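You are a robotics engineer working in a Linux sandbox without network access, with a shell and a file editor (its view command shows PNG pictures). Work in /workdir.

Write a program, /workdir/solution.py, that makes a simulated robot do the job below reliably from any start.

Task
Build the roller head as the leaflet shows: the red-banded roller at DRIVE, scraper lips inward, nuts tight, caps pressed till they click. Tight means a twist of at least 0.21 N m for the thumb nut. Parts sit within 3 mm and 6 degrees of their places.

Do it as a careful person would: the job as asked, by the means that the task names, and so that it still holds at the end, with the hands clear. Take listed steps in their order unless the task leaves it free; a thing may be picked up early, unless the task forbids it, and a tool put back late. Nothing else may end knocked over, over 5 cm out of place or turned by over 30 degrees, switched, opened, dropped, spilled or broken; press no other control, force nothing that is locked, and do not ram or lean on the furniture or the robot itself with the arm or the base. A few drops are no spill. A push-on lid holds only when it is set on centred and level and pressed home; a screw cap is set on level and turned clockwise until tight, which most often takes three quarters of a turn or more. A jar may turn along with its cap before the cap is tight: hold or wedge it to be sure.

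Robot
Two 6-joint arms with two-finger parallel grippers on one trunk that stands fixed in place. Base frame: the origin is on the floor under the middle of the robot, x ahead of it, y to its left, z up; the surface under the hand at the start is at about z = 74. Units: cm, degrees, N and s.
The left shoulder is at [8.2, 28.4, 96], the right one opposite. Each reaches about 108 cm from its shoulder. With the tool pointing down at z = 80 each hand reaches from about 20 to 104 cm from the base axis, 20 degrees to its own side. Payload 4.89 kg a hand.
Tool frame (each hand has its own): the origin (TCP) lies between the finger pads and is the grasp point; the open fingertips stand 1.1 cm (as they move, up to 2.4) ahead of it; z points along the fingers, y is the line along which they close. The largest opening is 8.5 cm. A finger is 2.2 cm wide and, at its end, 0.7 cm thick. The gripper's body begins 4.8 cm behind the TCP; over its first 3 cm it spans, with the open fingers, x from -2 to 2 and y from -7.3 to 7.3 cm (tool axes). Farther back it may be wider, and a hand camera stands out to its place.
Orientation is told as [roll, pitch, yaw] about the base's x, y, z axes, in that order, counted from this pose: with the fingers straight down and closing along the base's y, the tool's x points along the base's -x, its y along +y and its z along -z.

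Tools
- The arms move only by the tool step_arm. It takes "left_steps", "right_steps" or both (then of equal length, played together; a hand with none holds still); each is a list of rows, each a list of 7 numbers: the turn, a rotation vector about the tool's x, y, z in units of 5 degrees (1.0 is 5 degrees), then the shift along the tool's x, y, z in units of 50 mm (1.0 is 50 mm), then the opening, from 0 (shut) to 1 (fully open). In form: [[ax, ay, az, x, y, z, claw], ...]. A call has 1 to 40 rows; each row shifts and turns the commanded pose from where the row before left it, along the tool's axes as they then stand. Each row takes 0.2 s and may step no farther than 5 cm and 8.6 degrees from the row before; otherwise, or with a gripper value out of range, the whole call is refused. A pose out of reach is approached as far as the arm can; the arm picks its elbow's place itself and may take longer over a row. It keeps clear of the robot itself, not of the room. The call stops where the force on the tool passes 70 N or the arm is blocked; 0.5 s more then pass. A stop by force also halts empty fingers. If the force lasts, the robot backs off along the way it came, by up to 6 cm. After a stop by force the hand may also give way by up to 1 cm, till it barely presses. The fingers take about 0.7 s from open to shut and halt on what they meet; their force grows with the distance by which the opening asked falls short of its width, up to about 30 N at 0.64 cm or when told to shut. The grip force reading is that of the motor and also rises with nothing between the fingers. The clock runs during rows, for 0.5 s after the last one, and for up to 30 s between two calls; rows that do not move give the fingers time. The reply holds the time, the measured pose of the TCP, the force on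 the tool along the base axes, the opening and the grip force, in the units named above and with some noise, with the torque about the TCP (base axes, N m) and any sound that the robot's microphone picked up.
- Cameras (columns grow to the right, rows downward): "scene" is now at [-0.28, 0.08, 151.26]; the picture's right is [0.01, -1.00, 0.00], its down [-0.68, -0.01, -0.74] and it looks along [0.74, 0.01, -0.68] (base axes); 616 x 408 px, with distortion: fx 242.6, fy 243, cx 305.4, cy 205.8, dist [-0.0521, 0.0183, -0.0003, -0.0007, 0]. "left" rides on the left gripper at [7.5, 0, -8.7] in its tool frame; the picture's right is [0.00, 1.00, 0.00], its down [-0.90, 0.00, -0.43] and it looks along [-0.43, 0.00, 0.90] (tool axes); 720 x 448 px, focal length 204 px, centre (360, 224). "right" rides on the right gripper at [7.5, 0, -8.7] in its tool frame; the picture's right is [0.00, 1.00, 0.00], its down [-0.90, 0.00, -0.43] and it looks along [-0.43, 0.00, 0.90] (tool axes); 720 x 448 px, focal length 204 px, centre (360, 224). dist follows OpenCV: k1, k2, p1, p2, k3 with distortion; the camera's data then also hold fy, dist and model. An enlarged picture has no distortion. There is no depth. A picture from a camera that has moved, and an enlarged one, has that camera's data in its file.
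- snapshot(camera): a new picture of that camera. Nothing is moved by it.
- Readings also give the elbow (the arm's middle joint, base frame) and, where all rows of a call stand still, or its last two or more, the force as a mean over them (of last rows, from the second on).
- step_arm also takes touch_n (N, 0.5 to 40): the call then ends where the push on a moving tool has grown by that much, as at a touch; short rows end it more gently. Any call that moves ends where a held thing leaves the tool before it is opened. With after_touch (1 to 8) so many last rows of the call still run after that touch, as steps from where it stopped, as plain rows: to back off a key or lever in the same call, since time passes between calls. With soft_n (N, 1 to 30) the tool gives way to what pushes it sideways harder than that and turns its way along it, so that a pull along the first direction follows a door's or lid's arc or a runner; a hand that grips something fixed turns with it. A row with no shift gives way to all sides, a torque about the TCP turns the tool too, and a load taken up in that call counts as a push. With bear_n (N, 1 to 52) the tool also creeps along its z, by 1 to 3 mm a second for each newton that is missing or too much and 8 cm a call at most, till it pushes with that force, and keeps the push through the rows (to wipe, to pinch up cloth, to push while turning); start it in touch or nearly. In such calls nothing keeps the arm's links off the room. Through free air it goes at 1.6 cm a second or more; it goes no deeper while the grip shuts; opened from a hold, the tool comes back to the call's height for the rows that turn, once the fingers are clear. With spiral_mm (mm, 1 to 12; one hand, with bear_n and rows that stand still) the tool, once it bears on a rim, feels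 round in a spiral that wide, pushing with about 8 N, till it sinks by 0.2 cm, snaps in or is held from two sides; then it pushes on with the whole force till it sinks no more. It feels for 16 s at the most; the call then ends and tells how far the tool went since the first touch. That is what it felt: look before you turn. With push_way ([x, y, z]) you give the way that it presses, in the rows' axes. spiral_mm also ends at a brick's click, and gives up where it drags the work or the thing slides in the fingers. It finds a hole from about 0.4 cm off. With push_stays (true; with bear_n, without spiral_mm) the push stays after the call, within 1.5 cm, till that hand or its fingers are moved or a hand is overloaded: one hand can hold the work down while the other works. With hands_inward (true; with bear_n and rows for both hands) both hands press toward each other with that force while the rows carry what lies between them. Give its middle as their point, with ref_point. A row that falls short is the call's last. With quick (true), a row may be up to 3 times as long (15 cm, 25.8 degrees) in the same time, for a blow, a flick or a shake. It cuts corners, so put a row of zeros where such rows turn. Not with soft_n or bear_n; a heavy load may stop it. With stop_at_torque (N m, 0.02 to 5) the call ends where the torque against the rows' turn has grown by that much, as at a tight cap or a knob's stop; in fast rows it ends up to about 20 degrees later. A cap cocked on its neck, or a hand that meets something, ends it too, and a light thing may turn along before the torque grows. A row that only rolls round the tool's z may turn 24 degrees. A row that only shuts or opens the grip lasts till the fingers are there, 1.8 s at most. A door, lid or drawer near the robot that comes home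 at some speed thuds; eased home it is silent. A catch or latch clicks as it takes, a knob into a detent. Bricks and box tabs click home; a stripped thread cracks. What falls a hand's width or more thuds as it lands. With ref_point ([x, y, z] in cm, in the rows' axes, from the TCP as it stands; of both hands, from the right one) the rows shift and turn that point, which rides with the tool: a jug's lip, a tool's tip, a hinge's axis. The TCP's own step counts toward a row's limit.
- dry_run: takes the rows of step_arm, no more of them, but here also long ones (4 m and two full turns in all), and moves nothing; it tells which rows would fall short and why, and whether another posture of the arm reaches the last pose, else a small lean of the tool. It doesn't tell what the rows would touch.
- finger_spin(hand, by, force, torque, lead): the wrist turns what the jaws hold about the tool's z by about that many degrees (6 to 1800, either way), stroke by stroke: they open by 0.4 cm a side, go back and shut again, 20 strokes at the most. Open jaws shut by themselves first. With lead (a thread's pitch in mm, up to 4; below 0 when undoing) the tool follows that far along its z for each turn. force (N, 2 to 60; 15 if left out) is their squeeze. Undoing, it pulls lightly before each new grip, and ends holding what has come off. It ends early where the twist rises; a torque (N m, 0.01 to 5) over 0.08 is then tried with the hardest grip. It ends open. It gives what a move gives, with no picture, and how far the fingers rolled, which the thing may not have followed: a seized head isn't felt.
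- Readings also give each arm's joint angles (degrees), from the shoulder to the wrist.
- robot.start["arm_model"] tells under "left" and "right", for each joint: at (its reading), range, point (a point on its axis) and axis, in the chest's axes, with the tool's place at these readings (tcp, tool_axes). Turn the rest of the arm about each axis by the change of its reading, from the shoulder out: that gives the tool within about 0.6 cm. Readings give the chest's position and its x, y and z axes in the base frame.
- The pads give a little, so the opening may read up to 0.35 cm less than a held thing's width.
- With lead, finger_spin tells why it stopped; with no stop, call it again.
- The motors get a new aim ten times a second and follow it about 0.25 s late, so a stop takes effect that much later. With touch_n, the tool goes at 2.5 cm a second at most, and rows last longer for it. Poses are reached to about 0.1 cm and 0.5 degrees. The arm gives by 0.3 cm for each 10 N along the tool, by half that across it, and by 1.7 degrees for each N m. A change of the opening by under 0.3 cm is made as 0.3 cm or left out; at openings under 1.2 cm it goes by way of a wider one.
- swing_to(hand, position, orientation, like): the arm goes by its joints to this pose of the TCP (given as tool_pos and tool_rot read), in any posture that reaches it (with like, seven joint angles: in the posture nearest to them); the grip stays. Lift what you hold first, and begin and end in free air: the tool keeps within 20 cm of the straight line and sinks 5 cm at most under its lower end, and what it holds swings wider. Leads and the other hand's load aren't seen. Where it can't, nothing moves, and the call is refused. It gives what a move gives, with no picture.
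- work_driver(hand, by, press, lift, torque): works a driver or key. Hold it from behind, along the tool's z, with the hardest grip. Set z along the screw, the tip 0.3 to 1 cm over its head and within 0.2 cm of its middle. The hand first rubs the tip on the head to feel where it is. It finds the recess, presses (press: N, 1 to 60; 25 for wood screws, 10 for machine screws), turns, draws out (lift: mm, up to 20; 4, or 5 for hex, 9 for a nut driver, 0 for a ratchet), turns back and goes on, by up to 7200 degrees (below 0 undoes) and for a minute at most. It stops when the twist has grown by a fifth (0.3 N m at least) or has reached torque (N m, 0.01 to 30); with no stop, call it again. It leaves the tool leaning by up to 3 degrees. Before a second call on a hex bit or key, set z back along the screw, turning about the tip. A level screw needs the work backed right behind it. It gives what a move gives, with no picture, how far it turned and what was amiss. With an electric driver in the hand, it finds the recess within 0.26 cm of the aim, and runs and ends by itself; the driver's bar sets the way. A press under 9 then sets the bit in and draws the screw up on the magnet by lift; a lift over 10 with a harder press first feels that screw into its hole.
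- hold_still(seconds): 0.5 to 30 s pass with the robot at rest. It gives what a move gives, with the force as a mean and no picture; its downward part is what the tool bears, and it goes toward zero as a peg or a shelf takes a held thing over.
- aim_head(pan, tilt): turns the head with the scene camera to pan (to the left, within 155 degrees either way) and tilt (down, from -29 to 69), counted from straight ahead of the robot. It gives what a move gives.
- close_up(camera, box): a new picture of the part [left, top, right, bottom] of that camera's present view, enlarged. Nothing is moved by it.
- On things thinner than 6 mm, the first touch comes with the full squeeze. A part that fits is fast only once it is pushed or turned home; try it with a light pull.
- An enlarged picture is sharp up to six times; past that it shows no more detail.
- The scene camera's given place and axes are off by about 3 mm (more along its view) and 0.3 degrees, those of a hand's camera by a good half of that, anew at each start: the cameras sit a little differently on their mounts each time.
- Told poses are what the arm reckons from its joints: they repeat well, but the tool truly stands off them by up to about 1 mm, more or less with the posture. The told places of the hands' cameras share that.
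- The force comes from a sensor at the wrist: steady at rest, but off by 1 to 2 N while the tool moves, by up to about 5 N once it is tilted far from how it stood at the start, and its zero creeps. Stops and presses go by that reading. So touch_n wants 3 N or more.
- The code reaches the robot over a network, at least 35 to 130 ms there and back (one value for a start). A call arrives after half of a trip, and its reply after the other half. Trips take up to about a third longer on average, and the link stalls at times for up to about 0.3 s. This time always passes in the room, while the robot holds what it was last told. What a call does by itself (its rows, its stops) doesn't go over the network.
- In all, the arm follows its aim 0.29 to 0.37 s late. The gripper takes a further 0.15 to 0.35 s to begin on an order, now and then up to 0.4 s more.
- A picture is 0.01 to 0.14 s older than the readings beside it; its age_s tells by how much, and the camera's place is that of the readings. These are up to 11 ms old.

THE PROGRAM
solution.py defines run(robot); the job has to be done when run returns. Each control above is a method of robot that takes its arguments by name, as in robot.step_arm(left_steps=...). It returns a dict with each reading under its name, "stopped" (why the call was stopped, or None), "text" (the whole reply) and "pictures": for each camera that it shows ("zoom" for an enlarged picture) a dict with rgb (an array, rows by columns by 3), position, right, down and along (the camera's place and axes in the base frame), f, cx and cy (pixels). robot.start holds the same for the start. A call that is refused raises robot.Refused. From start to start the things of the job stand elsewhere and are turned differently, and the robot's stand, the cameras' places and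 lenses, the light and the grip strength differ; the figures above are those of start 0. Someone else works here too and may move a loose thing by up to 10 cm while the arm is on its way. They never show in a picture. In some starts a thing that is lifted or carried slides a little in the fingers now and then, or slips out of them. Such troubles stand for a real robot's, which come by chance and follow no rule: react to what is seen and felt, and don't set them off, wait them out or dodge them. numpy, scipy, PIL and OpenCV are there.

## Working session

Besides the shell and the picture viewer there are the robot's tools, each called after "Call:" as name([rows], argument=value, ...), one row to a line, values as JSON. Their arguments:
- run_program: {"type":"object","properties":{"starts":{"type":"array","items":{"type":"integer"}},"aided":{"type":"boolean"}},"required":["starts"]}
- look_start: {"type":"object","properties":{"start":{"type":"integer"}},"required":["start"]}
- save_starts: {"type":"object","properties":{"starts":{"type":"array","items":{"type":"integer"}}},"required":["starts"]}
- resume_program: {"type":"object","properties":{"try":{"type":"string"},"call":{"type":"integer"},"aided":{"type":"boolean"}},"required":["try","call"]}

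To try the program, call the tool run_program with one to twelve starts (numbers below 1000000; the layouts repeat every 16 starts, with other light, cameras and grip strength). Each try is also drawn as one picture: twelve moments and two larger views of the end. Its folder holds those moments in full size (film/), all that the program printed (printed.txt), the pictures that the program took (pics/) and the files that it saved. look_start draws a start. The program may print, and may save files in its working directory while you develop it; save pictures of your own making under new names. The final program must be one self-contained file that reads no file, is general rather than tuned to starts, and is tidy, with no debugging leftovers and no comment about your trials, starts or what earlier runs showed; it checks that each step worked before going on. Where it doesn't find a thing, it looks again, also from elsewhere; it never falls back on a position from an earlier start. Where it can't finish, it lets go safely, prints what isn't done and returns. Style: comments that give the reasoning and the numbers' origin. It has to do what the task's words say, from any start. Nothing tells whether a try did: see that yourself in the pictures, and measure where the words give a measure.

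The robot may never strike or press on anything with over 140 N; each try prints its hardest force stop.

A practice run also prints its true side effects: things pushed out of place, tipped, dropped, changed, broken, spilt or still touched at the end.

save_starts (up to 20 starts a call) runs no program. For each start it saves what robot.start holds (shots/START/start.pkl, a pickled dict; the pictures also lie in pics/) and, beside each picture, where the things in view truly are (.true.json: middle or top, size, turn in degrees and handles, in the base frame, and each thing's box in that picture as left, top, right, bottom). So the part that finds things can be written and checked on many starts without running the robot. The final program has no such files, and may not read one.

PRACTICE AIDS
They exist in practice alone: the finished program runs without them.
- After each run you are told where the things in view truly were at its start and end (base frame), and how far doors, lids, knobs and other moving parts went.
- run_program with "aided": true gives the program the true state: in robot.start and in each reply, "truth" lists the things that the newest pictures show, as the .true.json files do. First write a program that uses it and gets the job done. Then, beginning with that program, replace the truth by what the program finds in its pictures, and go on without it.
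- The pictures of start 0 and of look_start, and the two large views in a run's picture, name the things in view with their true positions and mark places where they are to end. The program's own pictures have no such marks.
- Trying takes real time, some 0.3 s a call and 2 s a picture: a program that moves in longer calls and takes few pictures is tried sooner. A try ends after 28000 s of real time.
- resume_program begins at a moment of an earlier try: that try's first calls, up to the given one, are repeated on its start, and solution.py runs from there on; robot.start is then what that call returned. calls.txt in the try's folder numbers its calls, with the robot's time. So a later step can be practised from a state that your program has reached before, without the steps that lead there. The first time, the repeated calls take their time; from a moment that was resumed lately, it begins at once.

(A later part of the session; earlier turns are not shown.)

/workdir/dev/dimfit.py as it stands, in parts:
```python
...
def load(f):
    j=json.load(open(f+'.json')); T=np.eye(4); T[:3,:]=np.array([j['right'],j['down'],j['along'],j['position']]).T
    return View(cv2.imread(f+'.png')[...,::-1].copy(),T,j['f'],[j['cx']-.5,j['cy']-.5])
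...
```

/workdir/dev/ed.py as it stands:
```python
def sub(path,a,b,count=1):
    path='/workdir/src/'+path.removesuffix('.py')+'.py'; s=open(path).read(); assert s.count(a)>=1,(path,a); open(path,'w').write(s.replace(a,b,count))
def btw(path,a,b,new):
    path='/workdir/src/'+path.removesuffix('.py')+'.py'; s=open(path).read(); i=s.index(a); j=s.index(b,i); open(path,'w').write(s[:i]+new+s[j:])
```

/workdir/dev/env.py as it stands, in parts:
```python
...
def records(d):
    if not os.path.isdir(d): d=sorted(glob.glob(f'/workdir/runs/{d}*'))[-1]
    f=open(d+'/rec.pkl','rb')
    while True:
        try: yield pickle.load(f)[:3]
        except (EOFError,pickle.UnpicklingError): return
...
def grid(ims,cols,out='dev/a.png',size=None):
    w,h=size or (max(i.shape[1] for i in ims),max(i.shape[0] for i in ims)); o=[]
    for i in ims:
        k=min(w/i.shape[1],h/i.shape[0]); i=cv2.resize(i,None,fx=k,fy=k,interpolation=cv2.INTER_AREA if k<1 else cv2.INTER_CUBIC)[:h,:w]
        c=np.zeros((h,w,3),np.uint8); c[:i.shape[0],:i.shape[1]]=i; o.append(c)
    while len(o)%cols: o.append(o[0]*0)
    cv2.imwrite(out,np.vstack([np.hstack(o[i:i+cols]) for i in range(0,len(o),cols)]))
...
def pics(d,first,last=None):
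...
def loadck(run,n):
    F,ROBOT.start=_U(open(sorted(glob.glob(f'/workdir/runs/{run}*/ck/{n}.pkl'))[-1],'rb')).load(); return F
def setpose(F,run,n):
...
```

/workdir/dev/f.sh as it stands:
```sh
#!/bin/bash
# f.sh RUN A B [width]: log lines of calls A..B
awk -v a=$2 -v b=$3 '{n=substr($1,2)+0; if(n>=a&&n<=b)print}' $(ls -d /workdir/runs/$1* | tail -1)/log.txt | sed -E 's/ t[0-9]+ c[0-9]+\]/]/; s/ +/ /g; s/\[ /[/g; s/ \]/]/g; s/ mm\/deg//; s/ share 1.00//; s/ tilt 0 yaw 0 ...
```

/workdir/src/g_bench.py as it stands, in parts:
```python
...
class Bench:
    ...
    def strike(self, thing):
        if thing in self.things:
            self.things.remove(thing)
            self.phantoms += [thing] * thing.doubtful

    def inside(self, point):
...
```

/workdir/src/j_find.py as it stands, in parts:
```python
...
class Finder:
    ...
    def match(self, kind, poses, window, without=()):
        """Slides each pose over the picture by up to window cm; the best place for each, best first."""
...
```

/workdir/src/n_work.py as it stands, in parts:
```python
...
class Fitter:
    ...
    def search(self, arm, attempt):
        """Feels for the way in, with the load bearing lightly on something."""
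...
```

Call:
run_program(starts=[6,8,9,10,11,15,1,4], aided=true)

```text
start 6: the program ran to its end; ended at 929 s after 517 calls; force stops 0; side effects: none; picture: runs/020_start6/film.png
truly, at the start (base frame, cm): roller head frame middle [90.1, -8.2, 81.3], turned -59.0 degrees; bronze bush middle [98.0, 38.4, 74.9], turned 14.0 degrees; bronze bush middle [110.3, 30.4, 74.9], turned -48.0 degrees; bronze bush middle [69.1, 12.1, 74.9], turned 22.0 degrees; bronze bush middle [70.5, 19.9, 74.9], turned 93.0 degrees; idle roller middle [94.2, 29.0, 82.5], turned -90.0 degrees; roller scraper middle [82.6, 36.4, 79.6], turned 59.0 degrees; nylon gear middle [74.9, 2.9, 74.7], turned -130.0 degrees; drive roller middle [103.6, 25.8, 82.2], turned -93.0 degrees; roller scraper middle [84.2, 18.6, 79.6], turned -90.0 degrees; nylon gear middle [84.7, -31.5, 75.5], turned 33.0 degrees; bearing plate middle [93.7, -34.5, 76.3], turned -90.0 degrees; chain sprocket middle [86.7, -49.7, 74.7], turned 90.0 degrees; thumb nut middle [74.7, -8.7, 74.8], turned 98.0 degrees; green shaft cap middle [76.3, -37.2, 75.5], turned -169.0 degrees; thumb nut middle [76.9, -28.1, 75.6], turned -48.0 degrees
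truly, at the end (base frame, cm): roller head frame middle [89.6, -7.7, 81.3], turned -59.0 degrees; bronze bush middle [98.0, 38.4, 74.9], turned 14.0 degrees; bronze bush middle [110.3, 30.4, 74.9], turned -48.0 degrees; bronze bush middle [90.9, -9.9, 76.1], turned 8.0 degrees; bronze bush middle [88.3, -5.5, 76.1], turned 123.0 degrees; idle roller middle [88.2, -5.5, 82.9], turned -120.0 degrees; roller scraper middle [93.2, -13.7, 81.0], turned 121.0 degrees; nylon gear middle [74.8, 2.7, 74.7], turned -131.0 degrees; drive roller middle [90.9, -9.9, 83.6], turned -16.0 degrees; roller scraper middle [85.9, -1.6, 81.0], turned -61.0 degrees; nylon gear middle [84.7, -31.5, 75.5], turned 33.0 degrees; bearing plate middle [89.5, -7.6, 86.7], turned 121.0 degrees; chain sprocket middle [86.7, -49.7, 74.7], turned 90.0 degrees; thumb nut middle [74.7, -8.7, 74.8], turned 98.0 degrees; green shaft cap middle [76.3, -37.2, 75.5], turned -169.0 degrees; thumb nut middle [76.9, -28.1, 75.6], turned -48.0 degrees
Trouble: the drive roller slipped out of the fingers.
Trouble: the scraper slipped out of the fingers.
Trouble: the plate is not in its place.
Trouble: the fingers missed the plate.
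Trouble: can't multiply sequence by non-int of type 'numpy.bool'.
Not done: plate, bush at the DRIVE end, bush at the IDLE end, nut at the DRIVE end, nut at the IDLE end, gear at the IDLE end, gear at the DRIVE end, sprocket at the DRIVE end, red cap at the DRIVE end, green cap at the IDLE end.

start 8: the program ran to its end; ended at 1722 s after 1032 calls; force stops 0; side effects: none; picture: runs/020_start8/film.png
truly, at the start (base frame, cm): roller head frame middle [86.7, -5.5, 81.3], turned -90.0 degrees; bronze bush middle [71.6, -1.4, 74.9], turned -138.0 degrees; bronze bush middle [96.1, 20.3, 75.7], turned -59.0 degrees; bronze bush middle [73.3, -8.5, 74.9], turned -24.0 degrees; bronze bush middle [94.2, 33.7, 75.7], turned -42.0 degrees; idle roller middle [103.5, 24.7, 81.5], turned -87.0 degrees; roller scraper middle [85.2, 34.6, 79.6], turned -58.0 degrees; nylon gear middle [70.6, -16.1, 74.7], turned 107.0 degrees; drive roller middle [95.4, 11.0, 82.2], turned -41.0 degrees; roller scraper middle [86.7, 21.3, 79.6], turned -79.0 degrees; nylon gear middle [84.2, -34.3, 75.5], turned 36.0 degrees; bearing plate middle [95.2, -37.5, 76.3], turned -86.0 degrees; chain sprocket middle [97.1, -8.2, 74.7], turned -128.0 degrees; thumb nut middle [78.8, -19.9, 74.8], turned -129.0 degrees; green shaft cap middle [80.8, -43.3, 75.5], turned 173.0 degrees; thumb nut middle [69.1, -34.5, 74.8], turned -6.0 degrees
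truly, at the end (base frame, cm): roller head frame middle [86.7, -5.5, 81.3], turned -90.0 degrees; bronze bush middle [86.7, -2.9, 76.1], turned 148.0 degrees; bronze bush middle [86.6, -2.9, 87.1], turned -76.0 degrees; bronze bush middle [86.7, -8.1, 76.1], turned -10.0 degrees; bronze bush middle [86.7, -8.1, 87.1], turned -89.0 degrees; idle roller middle [86.6, -2.9, 82.9], turned -90.0 degrees; roller scraper middle [86.7, 1.7, 81.0], turned -90.0 degrees; nylon gear middle [70.6, -16.1, 74.7], turned 107.0 degrees; drive roller middle [86.7, -8.1, 83.6], turned -150.0 degrees; roller scraper middle [86.7, -12.6, 81.0], turned 90.0 degrees; nylon gear middle [84.2, -34.4, 75.5], turned 36.0 degrees; bearing plate middle [86.7, -5.5, 86.7], turned 90.0 degrees; chain sprocket middle [102.0, 0.7, 74.7], turned -85.0 degrees; thumb nut middle [86.7, -13.5, 88.0], turned -130.0 degrees; green shaft cap middle [80.8, -43.3, 75.5], turned 173.0 degrees; thumb nut middle [69.1, -34.5, 74.8], turned -6.0 degrees
Trouble: the drive roller slipped out of the fingers.
Trouble: can't multiply sequence by non-int of type 'numpy.bool'.
Trouble: the scraper slipped out of the fingers.
Trouble: the fingers missed the scraper.
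Trouble: the scraper at the IDLE end did not go home.
Trouble: the nut slipped out of the fingers.
Not done: nut at the IDLE end, gear at the IDLE end, gear at the DRIVE end, sprocket at the DRIVE end, red cap at the DRIVE end, green cap at the IDLE end.

start 9: the program ran to its end; ended at 2133 s after 1210 calls; force stops 0; side effects: none; picture: runs/020_start9/film.png
truly, at the start (base frame, cm): roller head frame middle [86.3, -1.2, 81.3], turned 84.0 degrees; bronze bush middle [71.2, 9.3, 74.9], turned 57.0 degrees; bronze bush middle [68.4, 45.3, 74.9], turned -35.0 degrees; bronze bush middle [75.0, -0.8, 74.9], turned -71.0 degrees; bronze bush middle [66.9, -7.0, 74.9], turned 80.0 degrees; idle roller middle [94.8, 32.9, 81.5], turned -175.0 degrees; roller scraper middle [76.8, 38.7, 79.6], turned 18.0 degrees; nylon gear middle [75.3, -50.1, 74.7], turned -82.0 degrees; drive roller middle [98.2, 25.7, 82.2], turned 107.0 degrees; roller scraper middle [83.4, 29.0, 79.6], turned -50.0 degrees; nylon gear middle [76.6, -33.7, 75.5], turned -87.0 degrees; bearing plate middle [88.7, -29.5, 76.3], turned -90.0 degrees; chain sprocket middle [101.5, -29.0, 74.7], turned -7.0 degrees; thumb nut middle [74.1, -16.8, 75.6], turned 146.0 degrees; green shaft cap middle [64.1, -31.2, 74.7], turned 95.0 degrees; thumb nut middle [65.1, -21.8, 74.8], turned -127.0 degrees
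truly, at the end (base frame, cm): roller head frame middle [86.3, -1.2, 81.3], turned 84.0 degrees; bronze bush middle [86.5, 1.4, 76.1], turned 50.0 degrees; bronze bush middle [86.5, 1.4, 87.1], turned -70.0 degrees; bronze bush middle [85.9, -3.7, 76.1], turned -76.0 degrees; bronze bush middle [85.9, -3.7, 87.1], turned 89.0 degrees; idle roller middle [85.9, -3.7, 82.9], turned 144.0 degrees; roller scraper middle [85.5, -8.3, 81.0], turned 84.0 degrees; nylon gear middle [86.0, -3.7, 88.7], turned -38.0 degrees; drive roller middle [86.5, 1.5, 83.6], turned 84.0 degrees; roller scraper middle [87.1, 5.9, 81.0], turned -96.0 degrees; nylon gear middle [86.5, 1.5, 88.7], turned -96.0 degrees; bearing plate middle [86.2, -1.1, 86.7], turned 83.0 degrees; chain sprocket middle [67.3, 0.9, 74.7], turned 173.0 degrees; thumb nut middle [85.4, -9.1, 88.0], turned -145.0 degrees; green shaft cap middle [64.1, -31.2, 74.7], turned 95.0 degrees; thumb nut middle [87.1, 6.8, 88.0], turned -155.0 degrees
Trouble: can't multiply sequence by non-int of type 'numpy.bool'.
Trouble: the gear slipped out of the fingers.
Trouble: the sprocket slipped out of the fingers.
Not done: sprocket at the DRIVE end, red cap at the DRIVE end, green cap at the IDLE end.

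start 10: the program ran to its end; ended at 3189 s after 1924 calls; force stops 0; side effects: none; picture: runs/020_start10/film.png
truly, at the start (base frame, cm): roller head frame middle [84.5, -4.6, 81.3], turned 46.0 degrees; bronze bush middle [69.2, 10.5, 74.9], turned -178.0 degrees; bronze bush middle [64.3, 26.9, 74.9], turned 38.0 degrees; bronze bush middle [65.7, 15.4, 74.9], turned 12.0 degrees; bronze bush middle [97.4, 9.1, 74.9], turned 82.0 degrees; idle roller middle [94.0, 38.9, 82.3], turned -56.0 degrees; roller scraper middle [87.6, 40.1, 79.6], turned -75.0 degrees; nylon gear middle [67.7, 0.1, 74.7], turned -178.0 degrees; drive roller middle [94.0, 22.3, 83.0], turned -24.0 degrees; roller scraper middle [78.0, 30.3, 79.6], turned -88.0 degrees; nylon gear middle [82.0, -30.8, 75.5], turned -89.0 degrees; bearing plate middle [92.0, -30.2, 76.3], turned -89.0 degrees; chain sprocket middle [76.2, -50.7, 74.7], turned 55.0 degrees; thumb nut middle [67.3, -6.4, 74.8], turned -50.0 degrees; green shaft cap middle [65.7, -34.2, 74.7], turned -161.0 degrees; thumb nut middle [73.2, -26.2, 75.6], turned -14.0 degrees
truly, at the end (base frame, cm): roller head frame middle [84.5, -4.6, 81.3], turned 46.0 degrees; bronze bush middle [82.7, -6.4, 76.1], turned 179.0 degrees; bronze bush middle [82.7, -6.5, 87.1], turned 9.0 degrees; bronze bush middle [86.3, -2.8, 76.1], turned -106.0 degrees; bronze bush middle [86.3, -2.8, 87.1], turned 53.0 degrees; idle roller middle [82.7, -6.4, 82.9], turned -89.0 degrees; roller scraper middle [79.5, -9.7, 81.0], turned 46.0 degrees; nylon gear middle [82.7, -6.4, 88.7], turned -178.0 degrees; drive roller middle [86.3, -2.8, 83.6], turned -40.0 degrees; roller scraper middle [89.4, 0.5, 81.0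], turned -134.0 degrees; nylon gear middle [86.3, -2.8, 88.7], turned -36.0 degrees; bearing plate middle [84.4, -4.6, 86.7], turned -134.0 degrees; chain sprocket middle [86.2, -2.8, 90.1], turned 139.0 degrees; thumb nut middle [78.9, -10.3, 88.0], turned -105.0 degrees; green shaft cap middle [82.7, -6.4, 90.2], turned -115.0 degrees; thumb nut middle [90.1, 1.1, 88.0], turned -53.0 degrees
Trouble: the bush slipped out of the fingers.
Trouble: the drive roller slipped out of the fingers.
Trouble: the scraper slipped out of the fingers.
Trouble: the scraper at the DRIVE end did not go home.
Trouble: the scraper at the DRIVE end is not in its place.
Trouble: can't multiply sequence by non-int of type 'numpy.bool'.
Trouble: the nut slipped out of the fingers.
Trouble: the nut at the DRIVE end is not tight.
Trouble: the red cap slipped out of the fingers.
The roller head is built.

start 11: the program ran to its end; ended at 1045 s after 554 calls; force stops 0; side effects: none; picture: runs/020_start11/film.png
truly, at the start (base frame, cm): roller head frame middle [84.3, 1.1, 81.3], turned -8.0 degrees; bronze bush middle [73.6, 43.2, 75.7], turned 38.0 degrees; bronze bush middle [88.7, 13.3, 74.9], turned -110.0 degrees; bronze bush middle [88.7, 33.0, 75.7], turned -130.0 degrees; bronze bush middle [98.8, 29.8, 74.9], turned 118.0 degrees; idle roller middle [98.9, 39.0, 81.5], turned 43.0 degrees; roller scraper middle [80.7, 43.7, 79.6], turned -134.0 degrees; nylon gear middle [76.1, -40.0, 75.1], turned 82.0 degrees; drive roller middle [83.7, 15.4, 76.7], turned 134.0 degrees; roller scraper middle [79.2, 28.6, 79.6], turned -90.0 degrees; nylon gear middle [79.8, -28.8, 75.5], turned 60.0 degrees; bearing plate middle [88.7, -24.5, 76.3], turned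 -90.0 degrees; chain sprocket middle [68.6, -4.9, 74.7], turned 147.0 degrees; thumb nut middle [80.4, -10.1, 74.8], turned -121.0 degrees; green shaft cap middle [68.2, -25.6, 75.5], turned -124.0 degrees; thumb nut middle [63.0, -13.3, 74.8], turned -92.0 degrees
truly, at the end (base frame, cm): roller head frame middle [84.3, 1.1, 81.3], turned -8.0 degrees; bronze bush middle [73.5, 43.5, 75.7], turned 37.0 degrees; bronze bush middle [86.9, 0.8, 76.1], turned 131.0 degrees; bronze bush middle [98.8, 29.8, 74.9], turned 118.0 degrees; idle roller middle [81.7, 1.4, 82.9], turned 22.0 degrees; roller scraper middle [91.4, 0.2, 81.0], turned 172.0 degrees; nylon gear middle [76.0, -40.1, 75.1], turned 82.0 degrees; drive roller middle [86.9, 0.8, 83.6], turned 22.0 degrees; roller scraper middle [77.2, 2.1, 81.0], turned -8.0 degrees; nylon gear middle [79.8, -28.9, 75.5], turned 60.0 degrees; bearing plate middle [84.0, -6.7, 74.5], turned 169.0 degrees; chain sprocket middle [68.6, -4.9, 74.7], turned 147.0 degrees; thumb nut middle [79.5, -10.4, 74.8], turned -123.0 degrees; green shaft cap middle [68.2, -25.6, 75.5], turned -124.0 degrees; thumb nut middle [63.0, -13.3, 74.8], turned -92.0 degrees; red shaft cap middle [63.3, -32.4, 74.7], turned -34.0 degrees
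Trouble: the scraper slipped out of the fingers.
Trouble: the fingers missed the scraper.
Trouble: the plate slipped out of the fingers.
Trouble: no way to get at the plate.
Not done: plate, bush at the DRIVE end, bush at the IDLE end, nut at the DRIVE end, nut at the IDLE end, gear at the IDLE end, gear at the DRIVE end, sprocket at the DRIVE end, red cap at the DRIVE end, green cap at the IDLE end.

start 15: the program ran to its end; ended at 2194 s after 1031 calls; force stops 0; side effects: none; picture: runs/020_start15/film.png
truly, at the start (base frame, cm): roller head frame middle [87.6, -2.0, 81.3], turned -93.0 degrees; bronze bush middle [75.5, 44.8, 74.9], turned 49.0 degrees; bronze bush middle [96.8, -5.4, 74.9], turned 136.0 degrees; bronze bush middle [97.5, 2.4, 74.9], turned 10.0 degrees; bronze bush middle [86.5, 46.3, 74.9], turned -92.0 degrees; idle roller middle [94.6, 47.8, 76.5], turned -179.0 degrees; roller scraper middle [79.8, 35.0, 79.6], turned -3.0 degrees; nylon gear middle [74.4, 4.8, 74.7], turned -116.0 degrees; drive roller middle [85.9, 16.1, 83.0], turned -156.0 degrees; roller scraper middle [79.7, 19.1, 79.6], turned -94.0 degrees; nylon gear middle [86.0, -39.5, 75.5], turned -84.0 degrees; bearing plate middle [95.9, -38.0, 76.3], turned -84.0 degrees; chain sprocket middle [70.5, -7.2, 74.7], turned 154.0 degrees; thumb nut middle [76.4, -19.2, 74.8], turned -32.0 degrees; green shaft cap middle [75.2, -40.3, 75.5], turned 76.0 degrees; thumb nut middle [68.7, -25.2, 74.8], turned 141.0 degrees
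truly, at the end (base frame, cm): roller head frame middle [87.6, -2.0, 81.3], turned -93.0 degrees; bronze bush middle [87.7, 0.6, 87.1], turned 138.0 degrees; bronze bush middle [87.7, 0.6, 76.1], turned 147.0 degrees; bronze bush middle [87.5, -4.7, 76.1], turned -139.0 degrees; idle roller middle [87.7, 0.6, 82.9], turned -49.0 degrees; roller scraper middle [87.2, -9.2, 81.0], turned 87.0 degrees; nylon gear middle [74.4, 4.8, 74.7], turned -116.0 degrees; drive roller middle [87.5, -4.7, 83.6], turned -168.0 degrees; roller scraper middle [87.9, 5.1, 81.0], turned -93.0 degrees; nylon gear middle [86.0, -39.5, 75.5], turned -84.0 degrees; bearing plate middle [87.6, -2.0, 86.7], turned 87.0 degrees; chain sprocket middle [70.5, -7.2, 74.7], turned 154.0 degrees; thumb nut middle [76.4, -19.2, 74.8], turned -32.0 degrees; green shaft cap middle [75.2, -40.3, 75.5], turned 76.0 degrees; thumb nut middle [68.7, -25.2, 74.8], turned 141.0 degrees; red shaft cap middle [70.2, -40.7, 74.7], turned -83.0 degrees
Trouble: the bush slipped out of the fingers.
Trouble: the scraper slipped out of the fingers.
Trouble: can't multiply sequence by non-int of type 'numpy.bool'.
Trouble: no bush is to be seen.
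Not done: bush at the DRIVE end, nut at the DRIVE end, nut at the IDLE end, gear at the IDLE end, gear at the DRIVE end, sprocket at the DRIVE end, red cap at the DRIVE end, green cap at the IDLE end.

start 1: the program ran to its end; ended at 937 s after 557 calls; force stops 0; side effects: none; picture: runs/020_start1/film.png
truly, at the start (base frame, cm): roller head frame middle [77.1, -2.5, 81.3], turned -168.0 degrees; bronze bush middle [68.7, 46.4, 74.9], turned 46.0 degrees; bronze bush middle [88.2, 44.3, 74.9], turned 21.0 degrees; bronze bush middle [85.1, 49.7, 74.9], turned -127.0 degrees; bronze bush middle [83.8, 18.6, 75.7], turned -75.0 degrees; idle roller middle [92.6, 45.1, 76.7], turned -14.0 degrees; roller scraper middle [78.6, 34.9, 79.6], turned 79.0 degrees; nylon gear middle [102.5, -34.0, 74.7], turned 97.0 degrees; drive roller middle [98.7, 27.7, 82.2], turned 30.0 degrees; roller scraper middle [80.0, 22.6, 79.6], turned -92.0 degrees; nylon gear middle [78.7, -30.0, 75.5], turned -90.0 degrees; bearing plate middle [88.7, -29.5, 76.3], turned -90.0 degrees; chain sprocket middle [64.4, -39.7, 74.7], turned -51.0 degrees; thumb nut middle [75.1, -12.7, 74.8], turned 138.0 degrees; green shaft cap middle [71.9, -29.3, 75.5], turned -45.0 degrees; thumb nut middle [65.8, -28.3, 74.8], turned 56.0 degrees
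truly, at the end (base frame, cm): roller head frame middle [77.1, -2.5, 81.3], turned -168.0 degrees; bronze bush middle [79.6, -2.0, 76.1], turned 5.0 degrees; bronze bush middle [74.5, -3.1, 87.1], turned -11.0 degrees; bronze bush middle [86.4, 46.4, 74.9], turned -124.0 degrees; idle roller middle [79.7, -2.1, 82.9], turned -78.0 degrees; roller scraper middle [84.1, -1.1, 81.0], turned -168.0 degrees; nylon gear middle [102.5, -34.0, 74.7], turned 97.0 degrees; drive roller middle [74.6, -3.1, 83.6], turned 12.0 degrees; roller scraper middle [70.1, -4.0, 81.0], turned 12.0 degrees; nylon gear middle [78.7, -30.0, 75.5], turned -90.0 degrees; bearing plate middle [77.1, -2.5, 86.7], turned 12.0 degrees; chain sprocket middle [64.4, -39.7, 74.7], turned -51.0 degrees; thumb nut middle [75.1, -12.7, 74.8], turned 138.0 degrees; green shaft cap middle [71.9, -29.3, 75.5], turned -45.0 degrees; thumb nut middle [65.8, -28.3, 74.8], turned 56.0 degrees; red shaft cap middle [76.6, -37.3, 75.5], turned -103.0 degrees
Trouble: the scraper slipped out of the fingers.
Trouble: the bush slipped out of the fingers.
Trouble: can't multiply sequence by non-int of type 'numpy.bool'.
Not done: bush at the IDLE end, nut at the DRIVE end, nut at the IDLE end, gear at the IDLE end, gear at the DRIVE end, sprocket at the DRIVE end, red cap at the DRIVE end, green cap at the IDLE end.

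start 4: the program ran to its end; ended at 731 s after 396 calls; force stops 0; side effects: head scraper0 on the floor; picture: runs/020_start4/film.png
truly, at the start (base frame, cm): roller head frame middle [82.3, -7.7, 81.3], turned 0.0 degrees; bronze bush middle [67.2, -5.7, 74.9], turned 14.0 degrees; bronze bush middle [66.2, 0.8, 74.9], turned 10.0 degrees; bronze bush middle [89.2, 2.9, 74.9], turned 155.0 degrees; bronze bush middle [86.9, 30.9, 75.7], turned -68.0 degrees; idle roller middle [96.8, 20.7, 81.5], turned -135.0 degrees; roller scraper middle [78.5, 28.9, 79.6], turned -113.0 degrees; nylon gear middle [85.7, -18.2, 74.7], turned 115.0 degrees; drive roller middle [89.2, 13.5, 83.2], turned -90.0 degrees; roller scraper middle [81.1, 13.4, 79.6], turned 128.0 degrees; nylon gear middle [78.7, -40.0, 75.5], turned -90.0 degrees; bearing plate middle [88.7, -39.5, 76.3], turned -90.0 degrees; chain sprocket middle [67.6, -18.4, 74.7], turned 58.0 degrees; thumb nut middle [63.4, -26.4, 74.8], turned -128.0 degrees; green shaft cap middle [68.3, -45.6, 75.5], turned -73.0 degrees; thumb nut middle [64.4, -38.8, 74.8], turned -113.0 degrees
truly, at the end (base frame, cm): roller head frame middle [82.3, -7.7, 81.3], turned 0.0 degrees; bronze bush middle [79.6, -7.7, 76.1], turned 15.0 degrees; bronze bush middle [84.9, -7.6, 76.1], turned 11.0 degrees; bronze bush middle [89.0, 3.0, 74.9], turned 155.0 degrees; bronze bush middle [86.9, 30.9, 75.7], turned -68.0 degrees; idle roller middle [79.6, -7.7, 82.9], turned -165.0 degrees; roller scraper middle [95.8, -20.0, 1.0], turned 99.0 degrees; nylon gear middle [85.7, -18.2, 74.7], turned 115.0 degrees; drive roller middle [84.9, -7.6, 83.6], turned -104.0 degrees; roller scraper middle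 [75.1, -7.8, 81.0], turned 0.0 degrees; nylon gear middle [78.7, -40.0, 75.5], turned -90.0 degrees; bearing plate middle [88.7, -39.5, 76.3], turned -90.0 degrees; chain sprocket middle [67.6, -18.4, 74.7], turned 58.0 degrees; thumb nut middle [63.4, -26.4, 74.8], turned -128.0 degrees; green shaft cap middle [68.3, -45.6, 75.5], turned -73.0 degrees; thumb nut middle [64.4, -38.8, 74.8], turned -113.0 degrees
Trouble: can't multiply sequence by non-int of type 'numpy.bool'.
Trouble: the scraper slipped out of the fingers.
Trouble: no scraper is to be seen.
Not done: scraper at the DRIVE end, plate, bush at the DRIVE end, bush at the IDLE end, nut at the DRIVE end, nut at the IDLE end, gear at the IDLE end, gear at the DRIVE end, sprocket at the DRIVE end, red cap at the DRIVE end, green cap at the IDLE end.
```

```bash
cd /workdir; python - <<'E'
exec(open('/workdir/dev/ed.py').read())
sub('g_bench','''            self.phantoms += [thing] * thing.doubtful
''','''            if thing.doubtful:
                self.phantoms.append(thing)
''')
E
cat > dev/s.sh <<'E'
#!/bin/bash
# s.sh RUNGLOB...: troubles and notable events (P=extra grep pattern)
for d in "$@"; do for r in $(ls -d /workdir/runs/$d*); do echo "== $(basename $r) $(tail -1 $r/log.txt | cut -d']' -f1)"; grep -h -E "TROUBLE|FORCED|DRAG|SEARCH [1-9]|regrasp|MOVE .* None${P:+|$P}" $r/log.txt | sed -E 's/ t[0-9]+ c[0-9]+\]/]/; s/ +/ /g; s/\[ /[/g; s/ \]/]/g; s/np.float64\(([0-9]\.[0-9]{0,2})[0-9]*\)/\1/g; s/([0-9]\.[0-9])[0-9]+/\1/g; s/TROUBLE/!/; s/ out of the fingers//; s/FORCED //; s/ from \[[^]]*\]//; s/Traceback.*//; s/ at the (.)[A-Z]* end/-\1/' | cut -c1-100 | uniq -f1 -c | sed -E 's/^ +1 //; s/^ +/x/' | head -${N:-24} | paste -sd';' ; done; done
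E
dev/s.sh 020_
```

```text
== 020_start1 [557 t937 c223
[91] SEARCH 1;[133] MOVE idle roller left None 13.7 lean 48;[225] DROP scraper frame [-7.2 -3.9 20.4];[227] ! the scraper slipped ;[253] MOVE scraper right None 10.5 lean 40;[373] DROP bush frame [-18.3 -25.6 11.1];[375] ! the bush slipped ;x15 [388] ! can't multiply sequence by non-int of type 'numpy.bool' 
== 020_start10 [1924 t3189 c377
[72] DROP bush frame [15.3 -0.3 19.3];[74] ! the bush slipped ;[139] DROP drive roller frame [0.3 0.6 21.2];[141] ! the drive roller slipped ;[226] DROP scraper frame [1.7 9.3 17.8];[228] ! the scraper slipped ;[279] DROP scraper frame [8.2 1.4 20.8];[281] ! the scraper slipped ;[295] MOVE scraper left None 9.3 lean 0;x2 [355] ! the scraper-D did not go home ;[435] ! the scraper-D is not in its place ;[462] ! can't multiply sequence by non-int of type 'numpy.bool' ;[542] MOVE bush right None 9.0 lean 50;[569] MOVE bush left None 6.0 lean 42;[781] DROP nut frame [-11.0 -6.0 16.6];[783] ! the nut slipped ;x5 [956] ! the nut-D is not tight ;[1668] DROP red cap frame [-15.1 -4.9 14.5];[1670] ! the red cap slipped ;[1696] DRAG red cap right [81.9 -15.7 78.0] [0.2 0.3 -0.9] [-0. -5. 0.];[1710] ! can't multiply sequence by non-int of type 'numpy.bool' ;[1723] DRAG red cap right [82.2 -16.5 77.9] [0.1 0.1 -0.9] [-2.5 -4.3 0.];[1737] ! can't multiply sequence by non-int of type 'numpy.bool' ;[1750] DRAG red cap right [82.2 -16.7 77.9] [0.1 0.1 -0.9] [-2.5 -4.3 0.]
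== 020_start11 [554 t1044 c381
[200] DROP scraper frame [8.3 17.5 17.8];[202] ! the scraper slipped ;[241] DROP scraper frame [1.4 9.8 19.2];[243] ! the scraper slipped ;[269] DRAG scraper left [98.3 20.1 78.6] [0.1 -0.0 -0.9] [-5. 0. 0.];[281] DRAG scraper left [96. 19.8 78.5] [0.0 -0.0 -1.] [-5. 0. 0.];[293] DRAG scraper left [94.6 19.6 78.5] [0. 0. -1.] [-5. 0. 0.];[305] MOVE scraper left None 7.5 lean 0;[316] ! the fingers missed the scraper ;[331] MOVE scraper left None 13.9 lean 30;[398] DROP plate frame [0.6 -4.9 23.4];[400] ! the plate slipped ;x15 [426] ! no way to get at the plate 
== 020_start15 [1031 t2194 c270
[70] DROP bush frame [-3.0 7.2 10.4];[72] ! the bush slipped ;[117] DROP bush frame [-29.8 -1.3 21.1];[119] ! the bush slipped ;[240] DROP scraper frame [-12.6 -3.1 19.1];[242] ! the scraper slipped ;[285] MOVE scraper left None 0.1 lean 0;[297] DROP scraper frame [-1.2 -18.1 10.8];[299] ! the scraper slipped ;[372] MOVE bush left None 12.4 lean 40;[397] MOVE bush left None 5.9 lean 39;[410] ! the bush slipped ;[498] DRAG bush right [100.7 -4.9 79.1] [0.3 0.4 -0.8] [-2.5 -4.3 0.];[513] ! can't multiply sequence by non-int of type 'numpy.bool' ;[573] DRAG bush right [100.8 -5.0 78.8] [0.3 0.4 -0.8] [-2.5 -4.3 0.];x2 [585] ! can't multiply sequence by non-int of type 'numpy.bool' ;[680] DRAG bush right [100.7 -5.5 79.0] [0.3 0.4 -0.8] [-2.5 -4.3 0.];[695] ! can't multiply sequence by non-int of type 'numpy.bool' ;[848] DRAG bush right [100.0 -5.7 79.2] [0.3 0.3 -0.8] [-2.5 -4.3 0.];[863] ! can't multiply sequence by non-int of type 'numpy.bool' ;x2 [947] ! no bush is to be seen 
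== 020_start4 [396 t731 c162
[60] ! can't multiply sequence by non-int of type 'numpy.bool' ;[201] DROP scraper frame [9.1 12.7 18.3];[203] ! the scraper slipped ;[229] MOVE scraper left None 11.0 lean 30;[241] DROP scraper frame [-20.2 27.7 17.7];[243] ! the scraper slipped ;x2 [320] ! no scraper is to be seen 
== 020_start6 [517 t929 c153
[98] DROP drive roller frame [0.8 6.7 13.9];[100] ! the drive roller slipped ;[204] MOVE scraper left None 0.3 lean 0;[218] ! the scraper slipped ;[232] MOVE scraper left None 11.8 lean 30;[312] SEARCH 1;[318] ! the plate is not in its place ;[345] ! the fingers missed the plate ;x14 [358] ! can't multiply sequence by non-int of type 'numpy.bool' 
== 020_start8 [1032 t1722 c183
[105] DROP drive roller frame [-1.2 5.1 13.1];[107] ! the drive roller slipped ;[132] DROP drive roller frame [6.6 5.0 20.6];[134] ! the drive roller slipped ;[145] ! can't multiply sequence by non-int of type 'numpy.bool' ;[158] MOVE drive roller right None 2.2 lean 20;[169] ! the drive roller slipped ;[185] MOVE drive roller right None 2.2 lean 21;[280] DROP scraper frame [-8.0 -2.4 27.6];[282] ! the scraper slipped ;[309] DROP scraper frame [-23.0 1.0 17.1];[311] ! the scraper slipped ;[324] MOVE scraper left None 11.3 lean 30;[379] MOVE scraper left None 8.0 lean 0;[391] ! the fingers missed the scraper ;[406] MOVE scraper left None 7.1 lean 1;[418] ! the fingers missed the scraper ;[433] MOVE scraper left None 7.6 lean 1;[444] ! the fingers missed the scraper ;[459] MOVE scraper left None 7.8 lean 1;[470] ! the fingers missed the scraper ;[485] MOVE scraper left None 7.2 lean 1;[497] ! the fingers missed the scraper ;[512] MOVE scraper left None 7.1 lean 3
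== 020_start9 [1210 t2133 c148
[36] ! can't multiply sequence by non-int of type 'numpy.bool' ;[192] MOVE scraper left None 0.1 lean 0;[205] regrasp 0.9 [-0.0 -0.0 -1.1 0.0 0.1 0.2];[357] regrasp 0.5 [0. 0.0 -0.0 0.0 -0.3 -0.];[362] regrasp 0.5 [0. -0. 0. -0.0 -0. 0.];[794] DROP gear frame [-11.5 -4.7 18.4];[796] ! the gear slipped ;[850] MOVE gear right None 10.8 lean 50;[862] DROP gear frame [3.6 9.5 18.2];[864] ! the gear slipped ;[919] DROP sprocket frame [-0.3 -5.1 19.5];[921] ! the sprocket slipped ;[948] DRAG sprocket left [96.3 6. 78.0] [0.0 -0.4 -0.8] [-2.5 4.3 0.];[961] DRAG sprocket left [93.9 9.5 78.0] [0.0 -0.2 -0.9] [-2.5 4.3 0.];[975] DRAG sprocket left [91.4 14.3 77.8] [0. 0. -1.] [-4.3 2.5 0.];[986] ! can't multiply sequence by non-int of type 'numpy.bool' ;[999] DRAG sprocket left [89.8 14.5 77.8] [0. 0. -1.] [-4.3 2.5 0.];[1010] ! can't multiply sequence by non-int of type 'numpy.bool' ;[1023] DRAG sprocket left [88.2 15.0 77.8] [0. 0. -1.] [-4.3 2.5 0.];[1036] ! can't multiply sequence by non-int of type 'numpy.bool' ;[1049] DRAG sprocket left [87.3 15.2 77.8] [0. 0. -1.] [-4.3 2.5 0.];[1062] ! can't multiply sequence by non-int of type 'numpy.bool' ;[1075] DRAG sprocket left [86.1 15.5 77.9] [0. 0. -1.] [-5. 0. 0.];[1088] DRAG sprocket left [81.3 15.4 77.8] [0. 0. -1.] [-5. 0. 0.]
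```

```bash
cd /workdir; export OPENBLAS_NUM_THREADS=1; cat >> dev/env.py <<'E'
def recs(d):
    d=sorted(glob.glob(f'/workdir/runs/{d}')or glob.glob(f'/workdir/runs/{d}*'))[-1]; f=open(d+'/rec.pkl','rb')
    while True:
        try: yield pickle.load(f)
        except (EOFError,pickle.UnpicklingError): return
E
sed -i "s#sorted(glob.glob(f'/workdir/runs/{d}\*'))\[-1\]#sorted(glob.glob(f'/workdir/runs/{d}')or glob.glob(f'/workdir/runs/{d}*'))[-1]#; s#glob.glob(f'/workdir/runs/{run}\*/ck/{n}.pkl')#glob.glob(f'/workdir/runs/{run}/ck/{n}.pkl')or glob.glob(f'/workdir/runs/{run}*/ck/{n}.pkl')#" dev/env.py
sed -i 's#$(ls -d /workdir/runs/$1\* | tail -1)#$(ls -d /workdir/runs/$1* | head -1)#' dev/f.sh
python - <<'E'
exec(open('dev/env.py').read())
for name,kw,r,n in recs('020_start9'):
    if 921<n<950 and r.get('truth'):
        t=[x for x in r['truth'] if 'sprocket' in x['name']]
        if t: print(n,t)
        if t and n>935: break
E
dev/f.sh 020_start9 921 1000 200 | grep -e 'review sprocket' -e '] sprocket' -e PLAN -e DRAG | cut -c1-150 | head -12
```

```text
922 [{'name': 'chain sprocket', 'centre': [96.4, 5.7, 74.7], 'size': [4.3, 4.3, 1.4], 'yaw': -154.0, 'tilt': 180, 'foot_top_z': [74.0, 75.4]}]
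923 [{'name': 'chain sprocket', 'centre': [96.4, 5.7, 74.7], 'size': [4.3, 4.3, 1.4], 'yaw': -154.0, 'tilt': 180, 'foot_top_z': [74.0, 75.4]}]
924 [{'name': 'chain sprocket', 'centre': [96.4, 5.7, 74.7], 'size': [4.3, 4.3, 1.4], 'yaw': -154.0, 'tilt': 180, 'foot_top_z': [74.0, 75.4]}]
925 [{'name': 'chain sprocket', 'centre': [96.4, 5.7, 74.7], 'size': [4.3, 4.3, 1.4], 'yaw': -154.0, 'tilt': 180, 'foot_top_z': [74.0, 75.4]}]
926 [{'name': 'chain sprocket', 'centre': [96.4, 5.7, 74.7], 'size': [4.3, 4.3, 1.4], 'yaw': -154.0, 'tilt': 180, 'foot_top_z': [74.0, 75.4]}]
927 [{'name': 'chain sprocket', 'centre': [96.4, 5.7, 74.7], 'size': [4.3, 4.3, 1.4], 'yaw': -154.0, 'tilt': 180, 'foot_top_z': [74.0, 75.4]}]
928 [{'name': 'chain sprocket', 'centre': [96.4, 5.7, 74.7], 'size': [4.3, 4.3, 1.4], 'yaw': -154.0, 'tilt': 180, 'foot_top_z': [74.0, 75.4]}]
929 [{'name': 'chain sprocket', 'centre': [96.4, 5.7, 74.7], 'size': [4.3, 4.3, 1.4], 'yaw': -154.0, 'tilt': 180, 'foot_top_z': [74.0, 75.4]}]
930 [{'name': 'chain sprocket', 'centre': [96.4, 5.7, 74.7], 'size': [4.3, 4.3, 1.4], 'yaw': -154.0, 'tilt': 180, 'foot_top_z': [74.0, 75.4]}]
931 [{'name': 'chain sprocket', 'centre': [96.4, 5.7, 74.7], 'size': [4.3, 4.3, 1.4], 'yaw': -154.0, 'tilt': 180, 'foot_top_z': [74.0, 75.4]}]
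932 [{'name': 'chain sprocket', 'centre': [96.4, 5.7, 74.7], 'size': [4.3, 4.3, 1.4], 'yaw': -154.0, 'tilt': 180, 'foot_top_z': [74.0, 75.4]}]
933 [{'name': 'chain sprocket', 'centre': [96.4, 5.7, 74.7], 'size': [4.3, 4.3, 1.4], 'yaw': -154.0, 'tilt': 180, 'foot_top_z': [74.0, 75.4]}]
934 [{'name': 'chain sprocket', 'centre': [96.4, 5.7, 74.7], 'size': [4.3, 4.3, 1.4], 'yaw': -154.0, 'tilt': 180, 'foot_top_z': [74.0, 75.4]}]
935 [{'name': 'chain sprocket', 'centre': [96.4, 5.7, 74.7], 'size': [4.3, 4.3, 1.4], 'yaw': -154.0, 'tilt': 180, 'foot_top_z': [74.0, 75.4]}]
936 [{'name': 'chain sprocket', 'centre': [96.4, 5.7, 74.7], 'size': [4.3, 4.3, 1.4], 'yaw': -154.0, 'tilt': 180, 'foot_top_z': [74.0, 75.4]}]
[946] sprocket [107.33 -51.81 74.86] tilt 161 yaw 141 score 0.53 colour 0.13 worth 1.2
[948] sprocket [96.37 5.74 74.97] tilt 180 yaw -154 score 0.85 colour 0.87 worth 9.9
[948] DRAG sprocket left [96.33 6. 78.07] [0.07 -0.49 -0.87] [-2.5 4.33 0.]
[960] review sprocket [93.9 9.99 74.96] tilt 180 yaw -153 score 0.89 colour 0.87 worth 10.7 moved [-0.02 0.11 -0.01]
[961] DRAG sprocket left [93.98 9.56 78.03] [0.04 -0.25 -0.97] [-2.5 4.33 0.]
[974] review sprocket [91.44 14.31 74.95] tilt 180 yaw -153 score 0.87 colour 0.82 worth 10.4 moved [0.01 0.08 -0.01]
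[975] DRAG sprocket left [91.44 14.31 77.82] [0. 0. -1.] [-4.33 2.5 0.]
[986] review sprocket [89.3 15.2 74.8] tilt 171 yaw -154 score 0.12 colour 0.76 worth -4.6 moved [2.2 -1.61 -0.15]
[995] sprocket [90.13 14.59 74.93] tilt 180 yaw -160 score 0.67 colour 0.85 worth 7.5
[998] review sprocket [89.86 14.59 74.96] tilt 180 yaw -159 score 0.73 colour 0.86 worth 7.6 moved [-0.27 0. 0.03]
[999] DRAG sprocket left [89.86 14.59 77.83] [0. 0. -1.] [-4.33 2.5 0.]
```

```bash
cd /workdir; export OPENBLAS_NUM_THREADS=1; dev/f.sh 020_start6 204 219 130 | grep -v -e review -e settle; dev/f.sh 020_start6 280 346 130 | grep -v -e 'review [^p]' -e settle -e CHECK -e '\] *$' | head -44; python - <<'E'
exec(open('dev/env.py').read())
grid(pics('020_start6',[207,208,214,215,300,301,304,317,318]),3,'dev/a.png',(600,375))
E
```

```text
[204] CHECKPOINT
[204] MOVE scraper left None 0.3 lean 0
[208] measure scraper score 0.87 [-0.08 -0. 0.07 -0.05 0.04 -0.23]
[213] at [0.03 0.1 -0.61 -0.17 0.09 -0.16]
[214] gripped 2.01 2.0 [0.24 -0.23 0.29] 42.4
[216] measure scraper score 0.88 share 0.86 [0.11 -0.04 0.02 -0.09 -0.06 0.]
[218] TROUBLE the scraper slipped out of the fingers 
[281] lowered [-0.32 -0.21 -2.92 -0.16 0.16 -0.15] [-0.01 0.15 -0.18] [0.15 -0.03 0.05] False
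[284] seat scraper at the DRIVE end [0.1 -0.18 -0.24] True
[285] MOVE plate right plate 5.3 lean 30
[297] gripped 5.41 5.4 [1.74 -1.88 -0.22] 42.6
[309] lowered [-0.42 0.79 2.5 0.11 0.22 -0.27] [0.09 0.25 0.35] [0.16 -0.05 0.04] False
[309] SEARCH 0
[312] lowered [-0.07 0.8 2.33 0.11 -0.18 -0.17] [1.57 -0.51 9.91] [0.17 -0.06 0.15] False
[312] SEARCH 1
[315] lowered [1.17 5.85 0.64 1.17 0.79 -4.67] [0.24 -0.01 3.23] [-0.02 -0.15 0.09] False
[318] TROUBLE the plate is not in its place 
[328] plate [86.54 -23.87 76.29] tilt 0 yaw 180 score 0.46 colour 0.53 worth 10.4 plate [86.54 -23.87 76.3] tilt 0 yaw -0 score 0.
[329] PLAN plate left plate 2.2 lean 24
[333] MOVE plate left plate 17.3 lean 40
[343] gripped 2.01 5.4 [5.04 4.89 1.89] 43.2
[345] TROUBLE the fingers missed the plate 
```

View /workdir/dev/a.png

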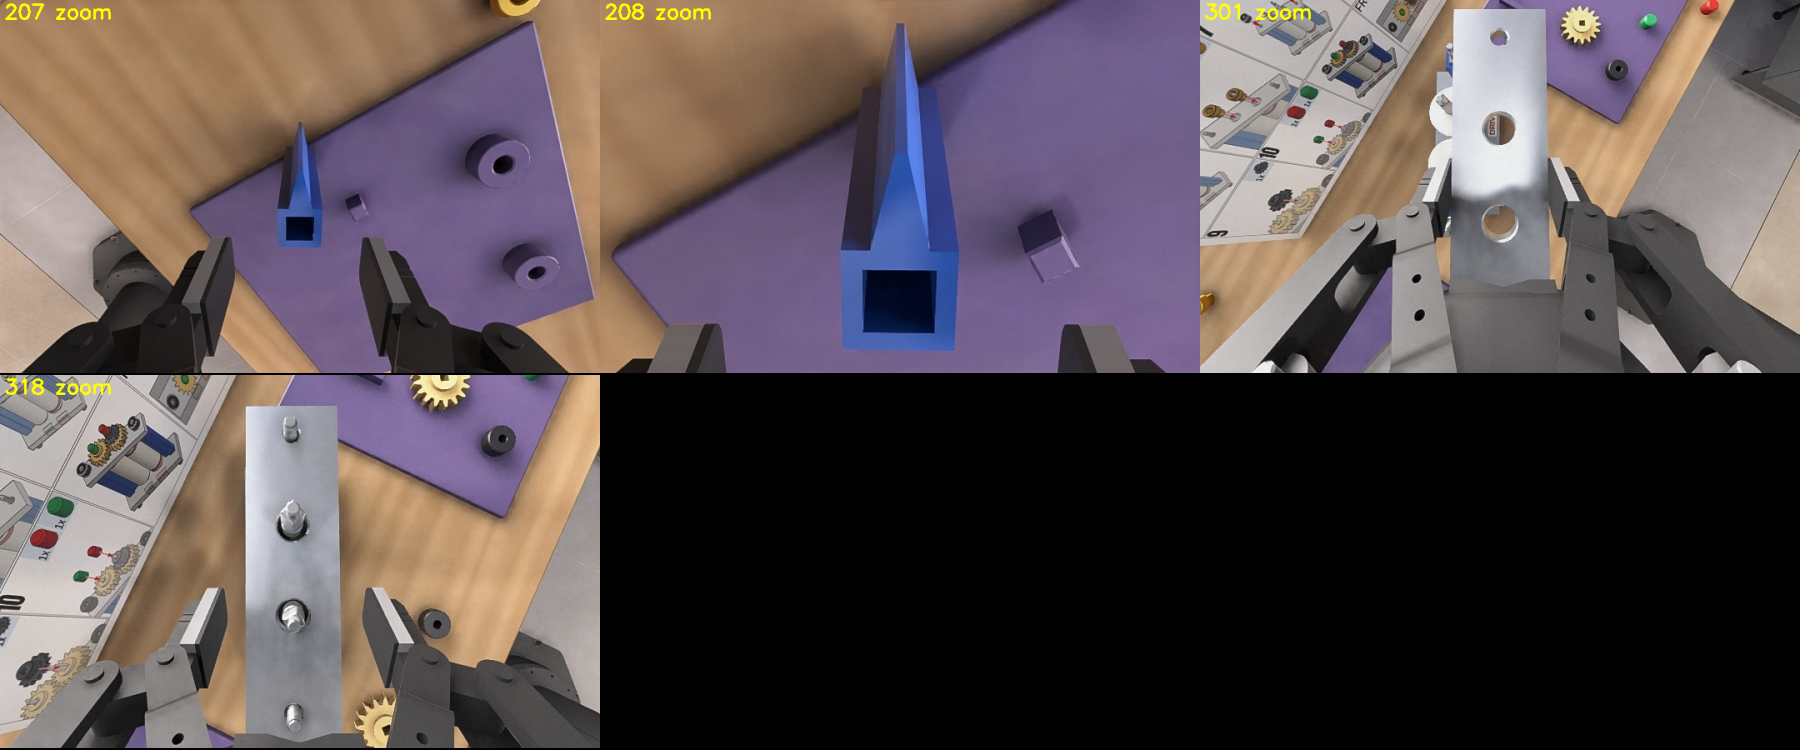

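```bash
cd /workdir; export OPENBLAS_NUM_THREADS=1; cat > dev/t.py <<'E'
# t.py RUN A B KINDWORD: truth changes and the program's sightings of a kind
exec(open('dev/env.py').read())
import re
run,a,b,w=sys.argv[1],int(sys.argv[2]),int(sys.argv[3]),sys.argv[4]; out=[]; seen=set()
for name,kw,r,n in recs(run):
    if a<=n<=b:
        for x in r.get('truth') or []:
            k=(tuple(x['centre']),x.get('tilt',0))
            if w in x['name'] and not any(np.linalg.norm(np.subtract(k[0],s[0]))<.25 and abs(k[1]-s[1])<3 for s in seen) and x['centre'][2]<float(os.environ.get('H',90)): seen.add(k); out.append((n,f"TRUE {x['centre']} tilt {x.get('tilt',0)} yaw {x['yaw']:.0f}"))
d=sorted(glob.glob(f'/workdir/runs/{run}')or glob.glob(f'/workdir/runs/{run}*'))[-1]
for l in open(d+'/log.txt'):
    m=re.match(r'\[(\d+) [^\]]*\]\s*(.*)',l)
    if m and a<=int(m[1])<=b and (w in m[2] or re.search('TROUBLE|gripped|put down|replan',m[2])) and not re.search('measure|PLAN',m[2]):
        t=re.sub(r' +',' ',m[2]).replace('[ ','[').replace(' share 1.00','').replace(w+' ','').replace('score ','s').replace('colour ','c').replace('worth ','w'); t=re.sub(r'(\d\d\.\d)\d',r'\1',t); t=re.sub(r' moved.*','',t)
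        out.append((int(m[1]),t[:int(os.environ.get('W',120))]))
for n,t in sorted(out,key=lambda e:e[0])[:int(os.environ.get('N',40))]: print(n,t)
E
python dev/t.py 020_start6 316 360 plate; echo; python dev/t.py 020_start8 311 420 scraper
```

```text
316 TRUE [90.1, -7.3, 86.7] tilt 0 yaw 117
318 TROUBLE the is not in its place 
328 review [81.9 -6.7 92.4] tilt 7 yaw -57 s0.54 c0.95 w17.8
328 [86.5 -23.8 76.2] tilt 0 yaw 180 s0.46 c0.53 w10.4 [86.5 -23.8 76.3 ] tilt 0 yaw -0 s0.46 c0.54 w10.4
332 review [88.4 -8.19 76.6] tilt 0 yaw 117 s0.83 share 0.44 c0.93 w19.0
333 MOVE left 17.3 lean 40
343 TRUE [89.5, -7.6, 86.7] tilt 0 yaw 121
343 gripped 2.01 5.4 [5.04 4.89 1.89] 43.2
345 TROUBLE the fingers missed the 
358 TROUBLE can't multiply sequence by non-int of type 'numpy.bool' Traceback (most recent call last):

311 TRUE [77.9, 12.5, 75.1] tilt 89 yaw 79
311 TRUE [77.3, 4.5, 75.0] tilt 90 yaw -149
311 TROUBLE the slipped out of the fingers 
320 review [79.6 2.36 75.0] tilt 90 yaw -149 s0.50 share 0.75 c0.18 w7.5
320 review [78.1 4.97 74.9] tilt 90 yaw -149 s0.78 c1.00 w29.1
320 [78.0 11.6 74.9] tilt 90 yaw 78 s0.83 c0.85 w28.2 [78.0 11.6 74.9] tilt 90 yaw 78 s0.83 c0.85 w28.2 [78.1 4.97 74.9] til
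323 review [78.0 4.97 75.0] tilt 90 yaw -149 s0.90 c1.00 w28.5
323 review [77.7 11.6 75.0] tilt 90 yaw 78 s0.84 c0.87 w29.1
324 MOVE left None 11.3 lean 30
328 review [77.9 4.97 75.0] tilt 90 yaw -149 s0.96 c1.00 w28.2
328 review [77.7 11.6 75.0] tilt 90 yaw 78 s0.91 share 0.76 c0.84 w20.8
337 gripped 3.78 3.76 [-0.85 0.75 0.12] 44.6
338 TRUE [77.2, 4.5, 78.0] tilt 90 yaw -149
340 TRUE [72.8, 0.5, 81.8] tilt 0 yaw 30
345 TRUE [72.8, 0.4, 78.8] tilt 0 yaw 30
346 put down 0.0 [0.44 -0.11 -0.06 -0.22 -0.21 -0.04] [-1.35 1.01 2.41]
352 review [72.0 -0.07 78.8] tilt 0 yaw 30 s0.83 c0.28 w28.4
352 review [77.8 11.6 75. ] tilt 90 yaw 78 s0.88 c0.88 w31.4
353 MOVE right at the DRIVE end 0.8 lean 10
357 review [72.1 -0.06 78.8] tilt 0 yaw 30 s0.98 c0.94 w22.9
363 gripped 1.98 2.0 [-0.74 0.17 0.09] 45.4
373 TRUE [86.7, -12.6, 84.8] tilt 0 yaw 90
374 TRUE [86.7, -12.6, 81.0] tilt 0 yaw 90
378 seat at the DRIVE end [0.3 0.1 0.01] True
379 MOVE left None 8.0 lean 0
383 review [77.7 11.5 75.0] tilt 90 yaw 79 s0.92 c0.75 w32.9
389 TRUE [78.2, 13.1, 75.3] tilt 90 yaw 78
389 gripped 2.11 3.76 [-1. -1.14 6.89] 45.1
390 TRUE [78.1, 12.9, 75.1] tilt 89 yaw 79
391 TROUBLE the fingers missed the 
401 review [78.2 12.0 74.9] tilt 91 yaw 79 s0.83 c0.84 w28.3
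405 review [77.9 12.0 75.1] tilt 89 yaw 79 s0.89 c0.95 w30.0
406 MOVE left None 7.1 lean 1
409 review [77.9 11.9 75.0] tilt 89 yaw 79 s0.91 c0.67 w32.1
416 gripped 2.18 3.76 [-1.02 -2.45 7.14] 44.3
418 TROUBLE the fingers missed the 
```

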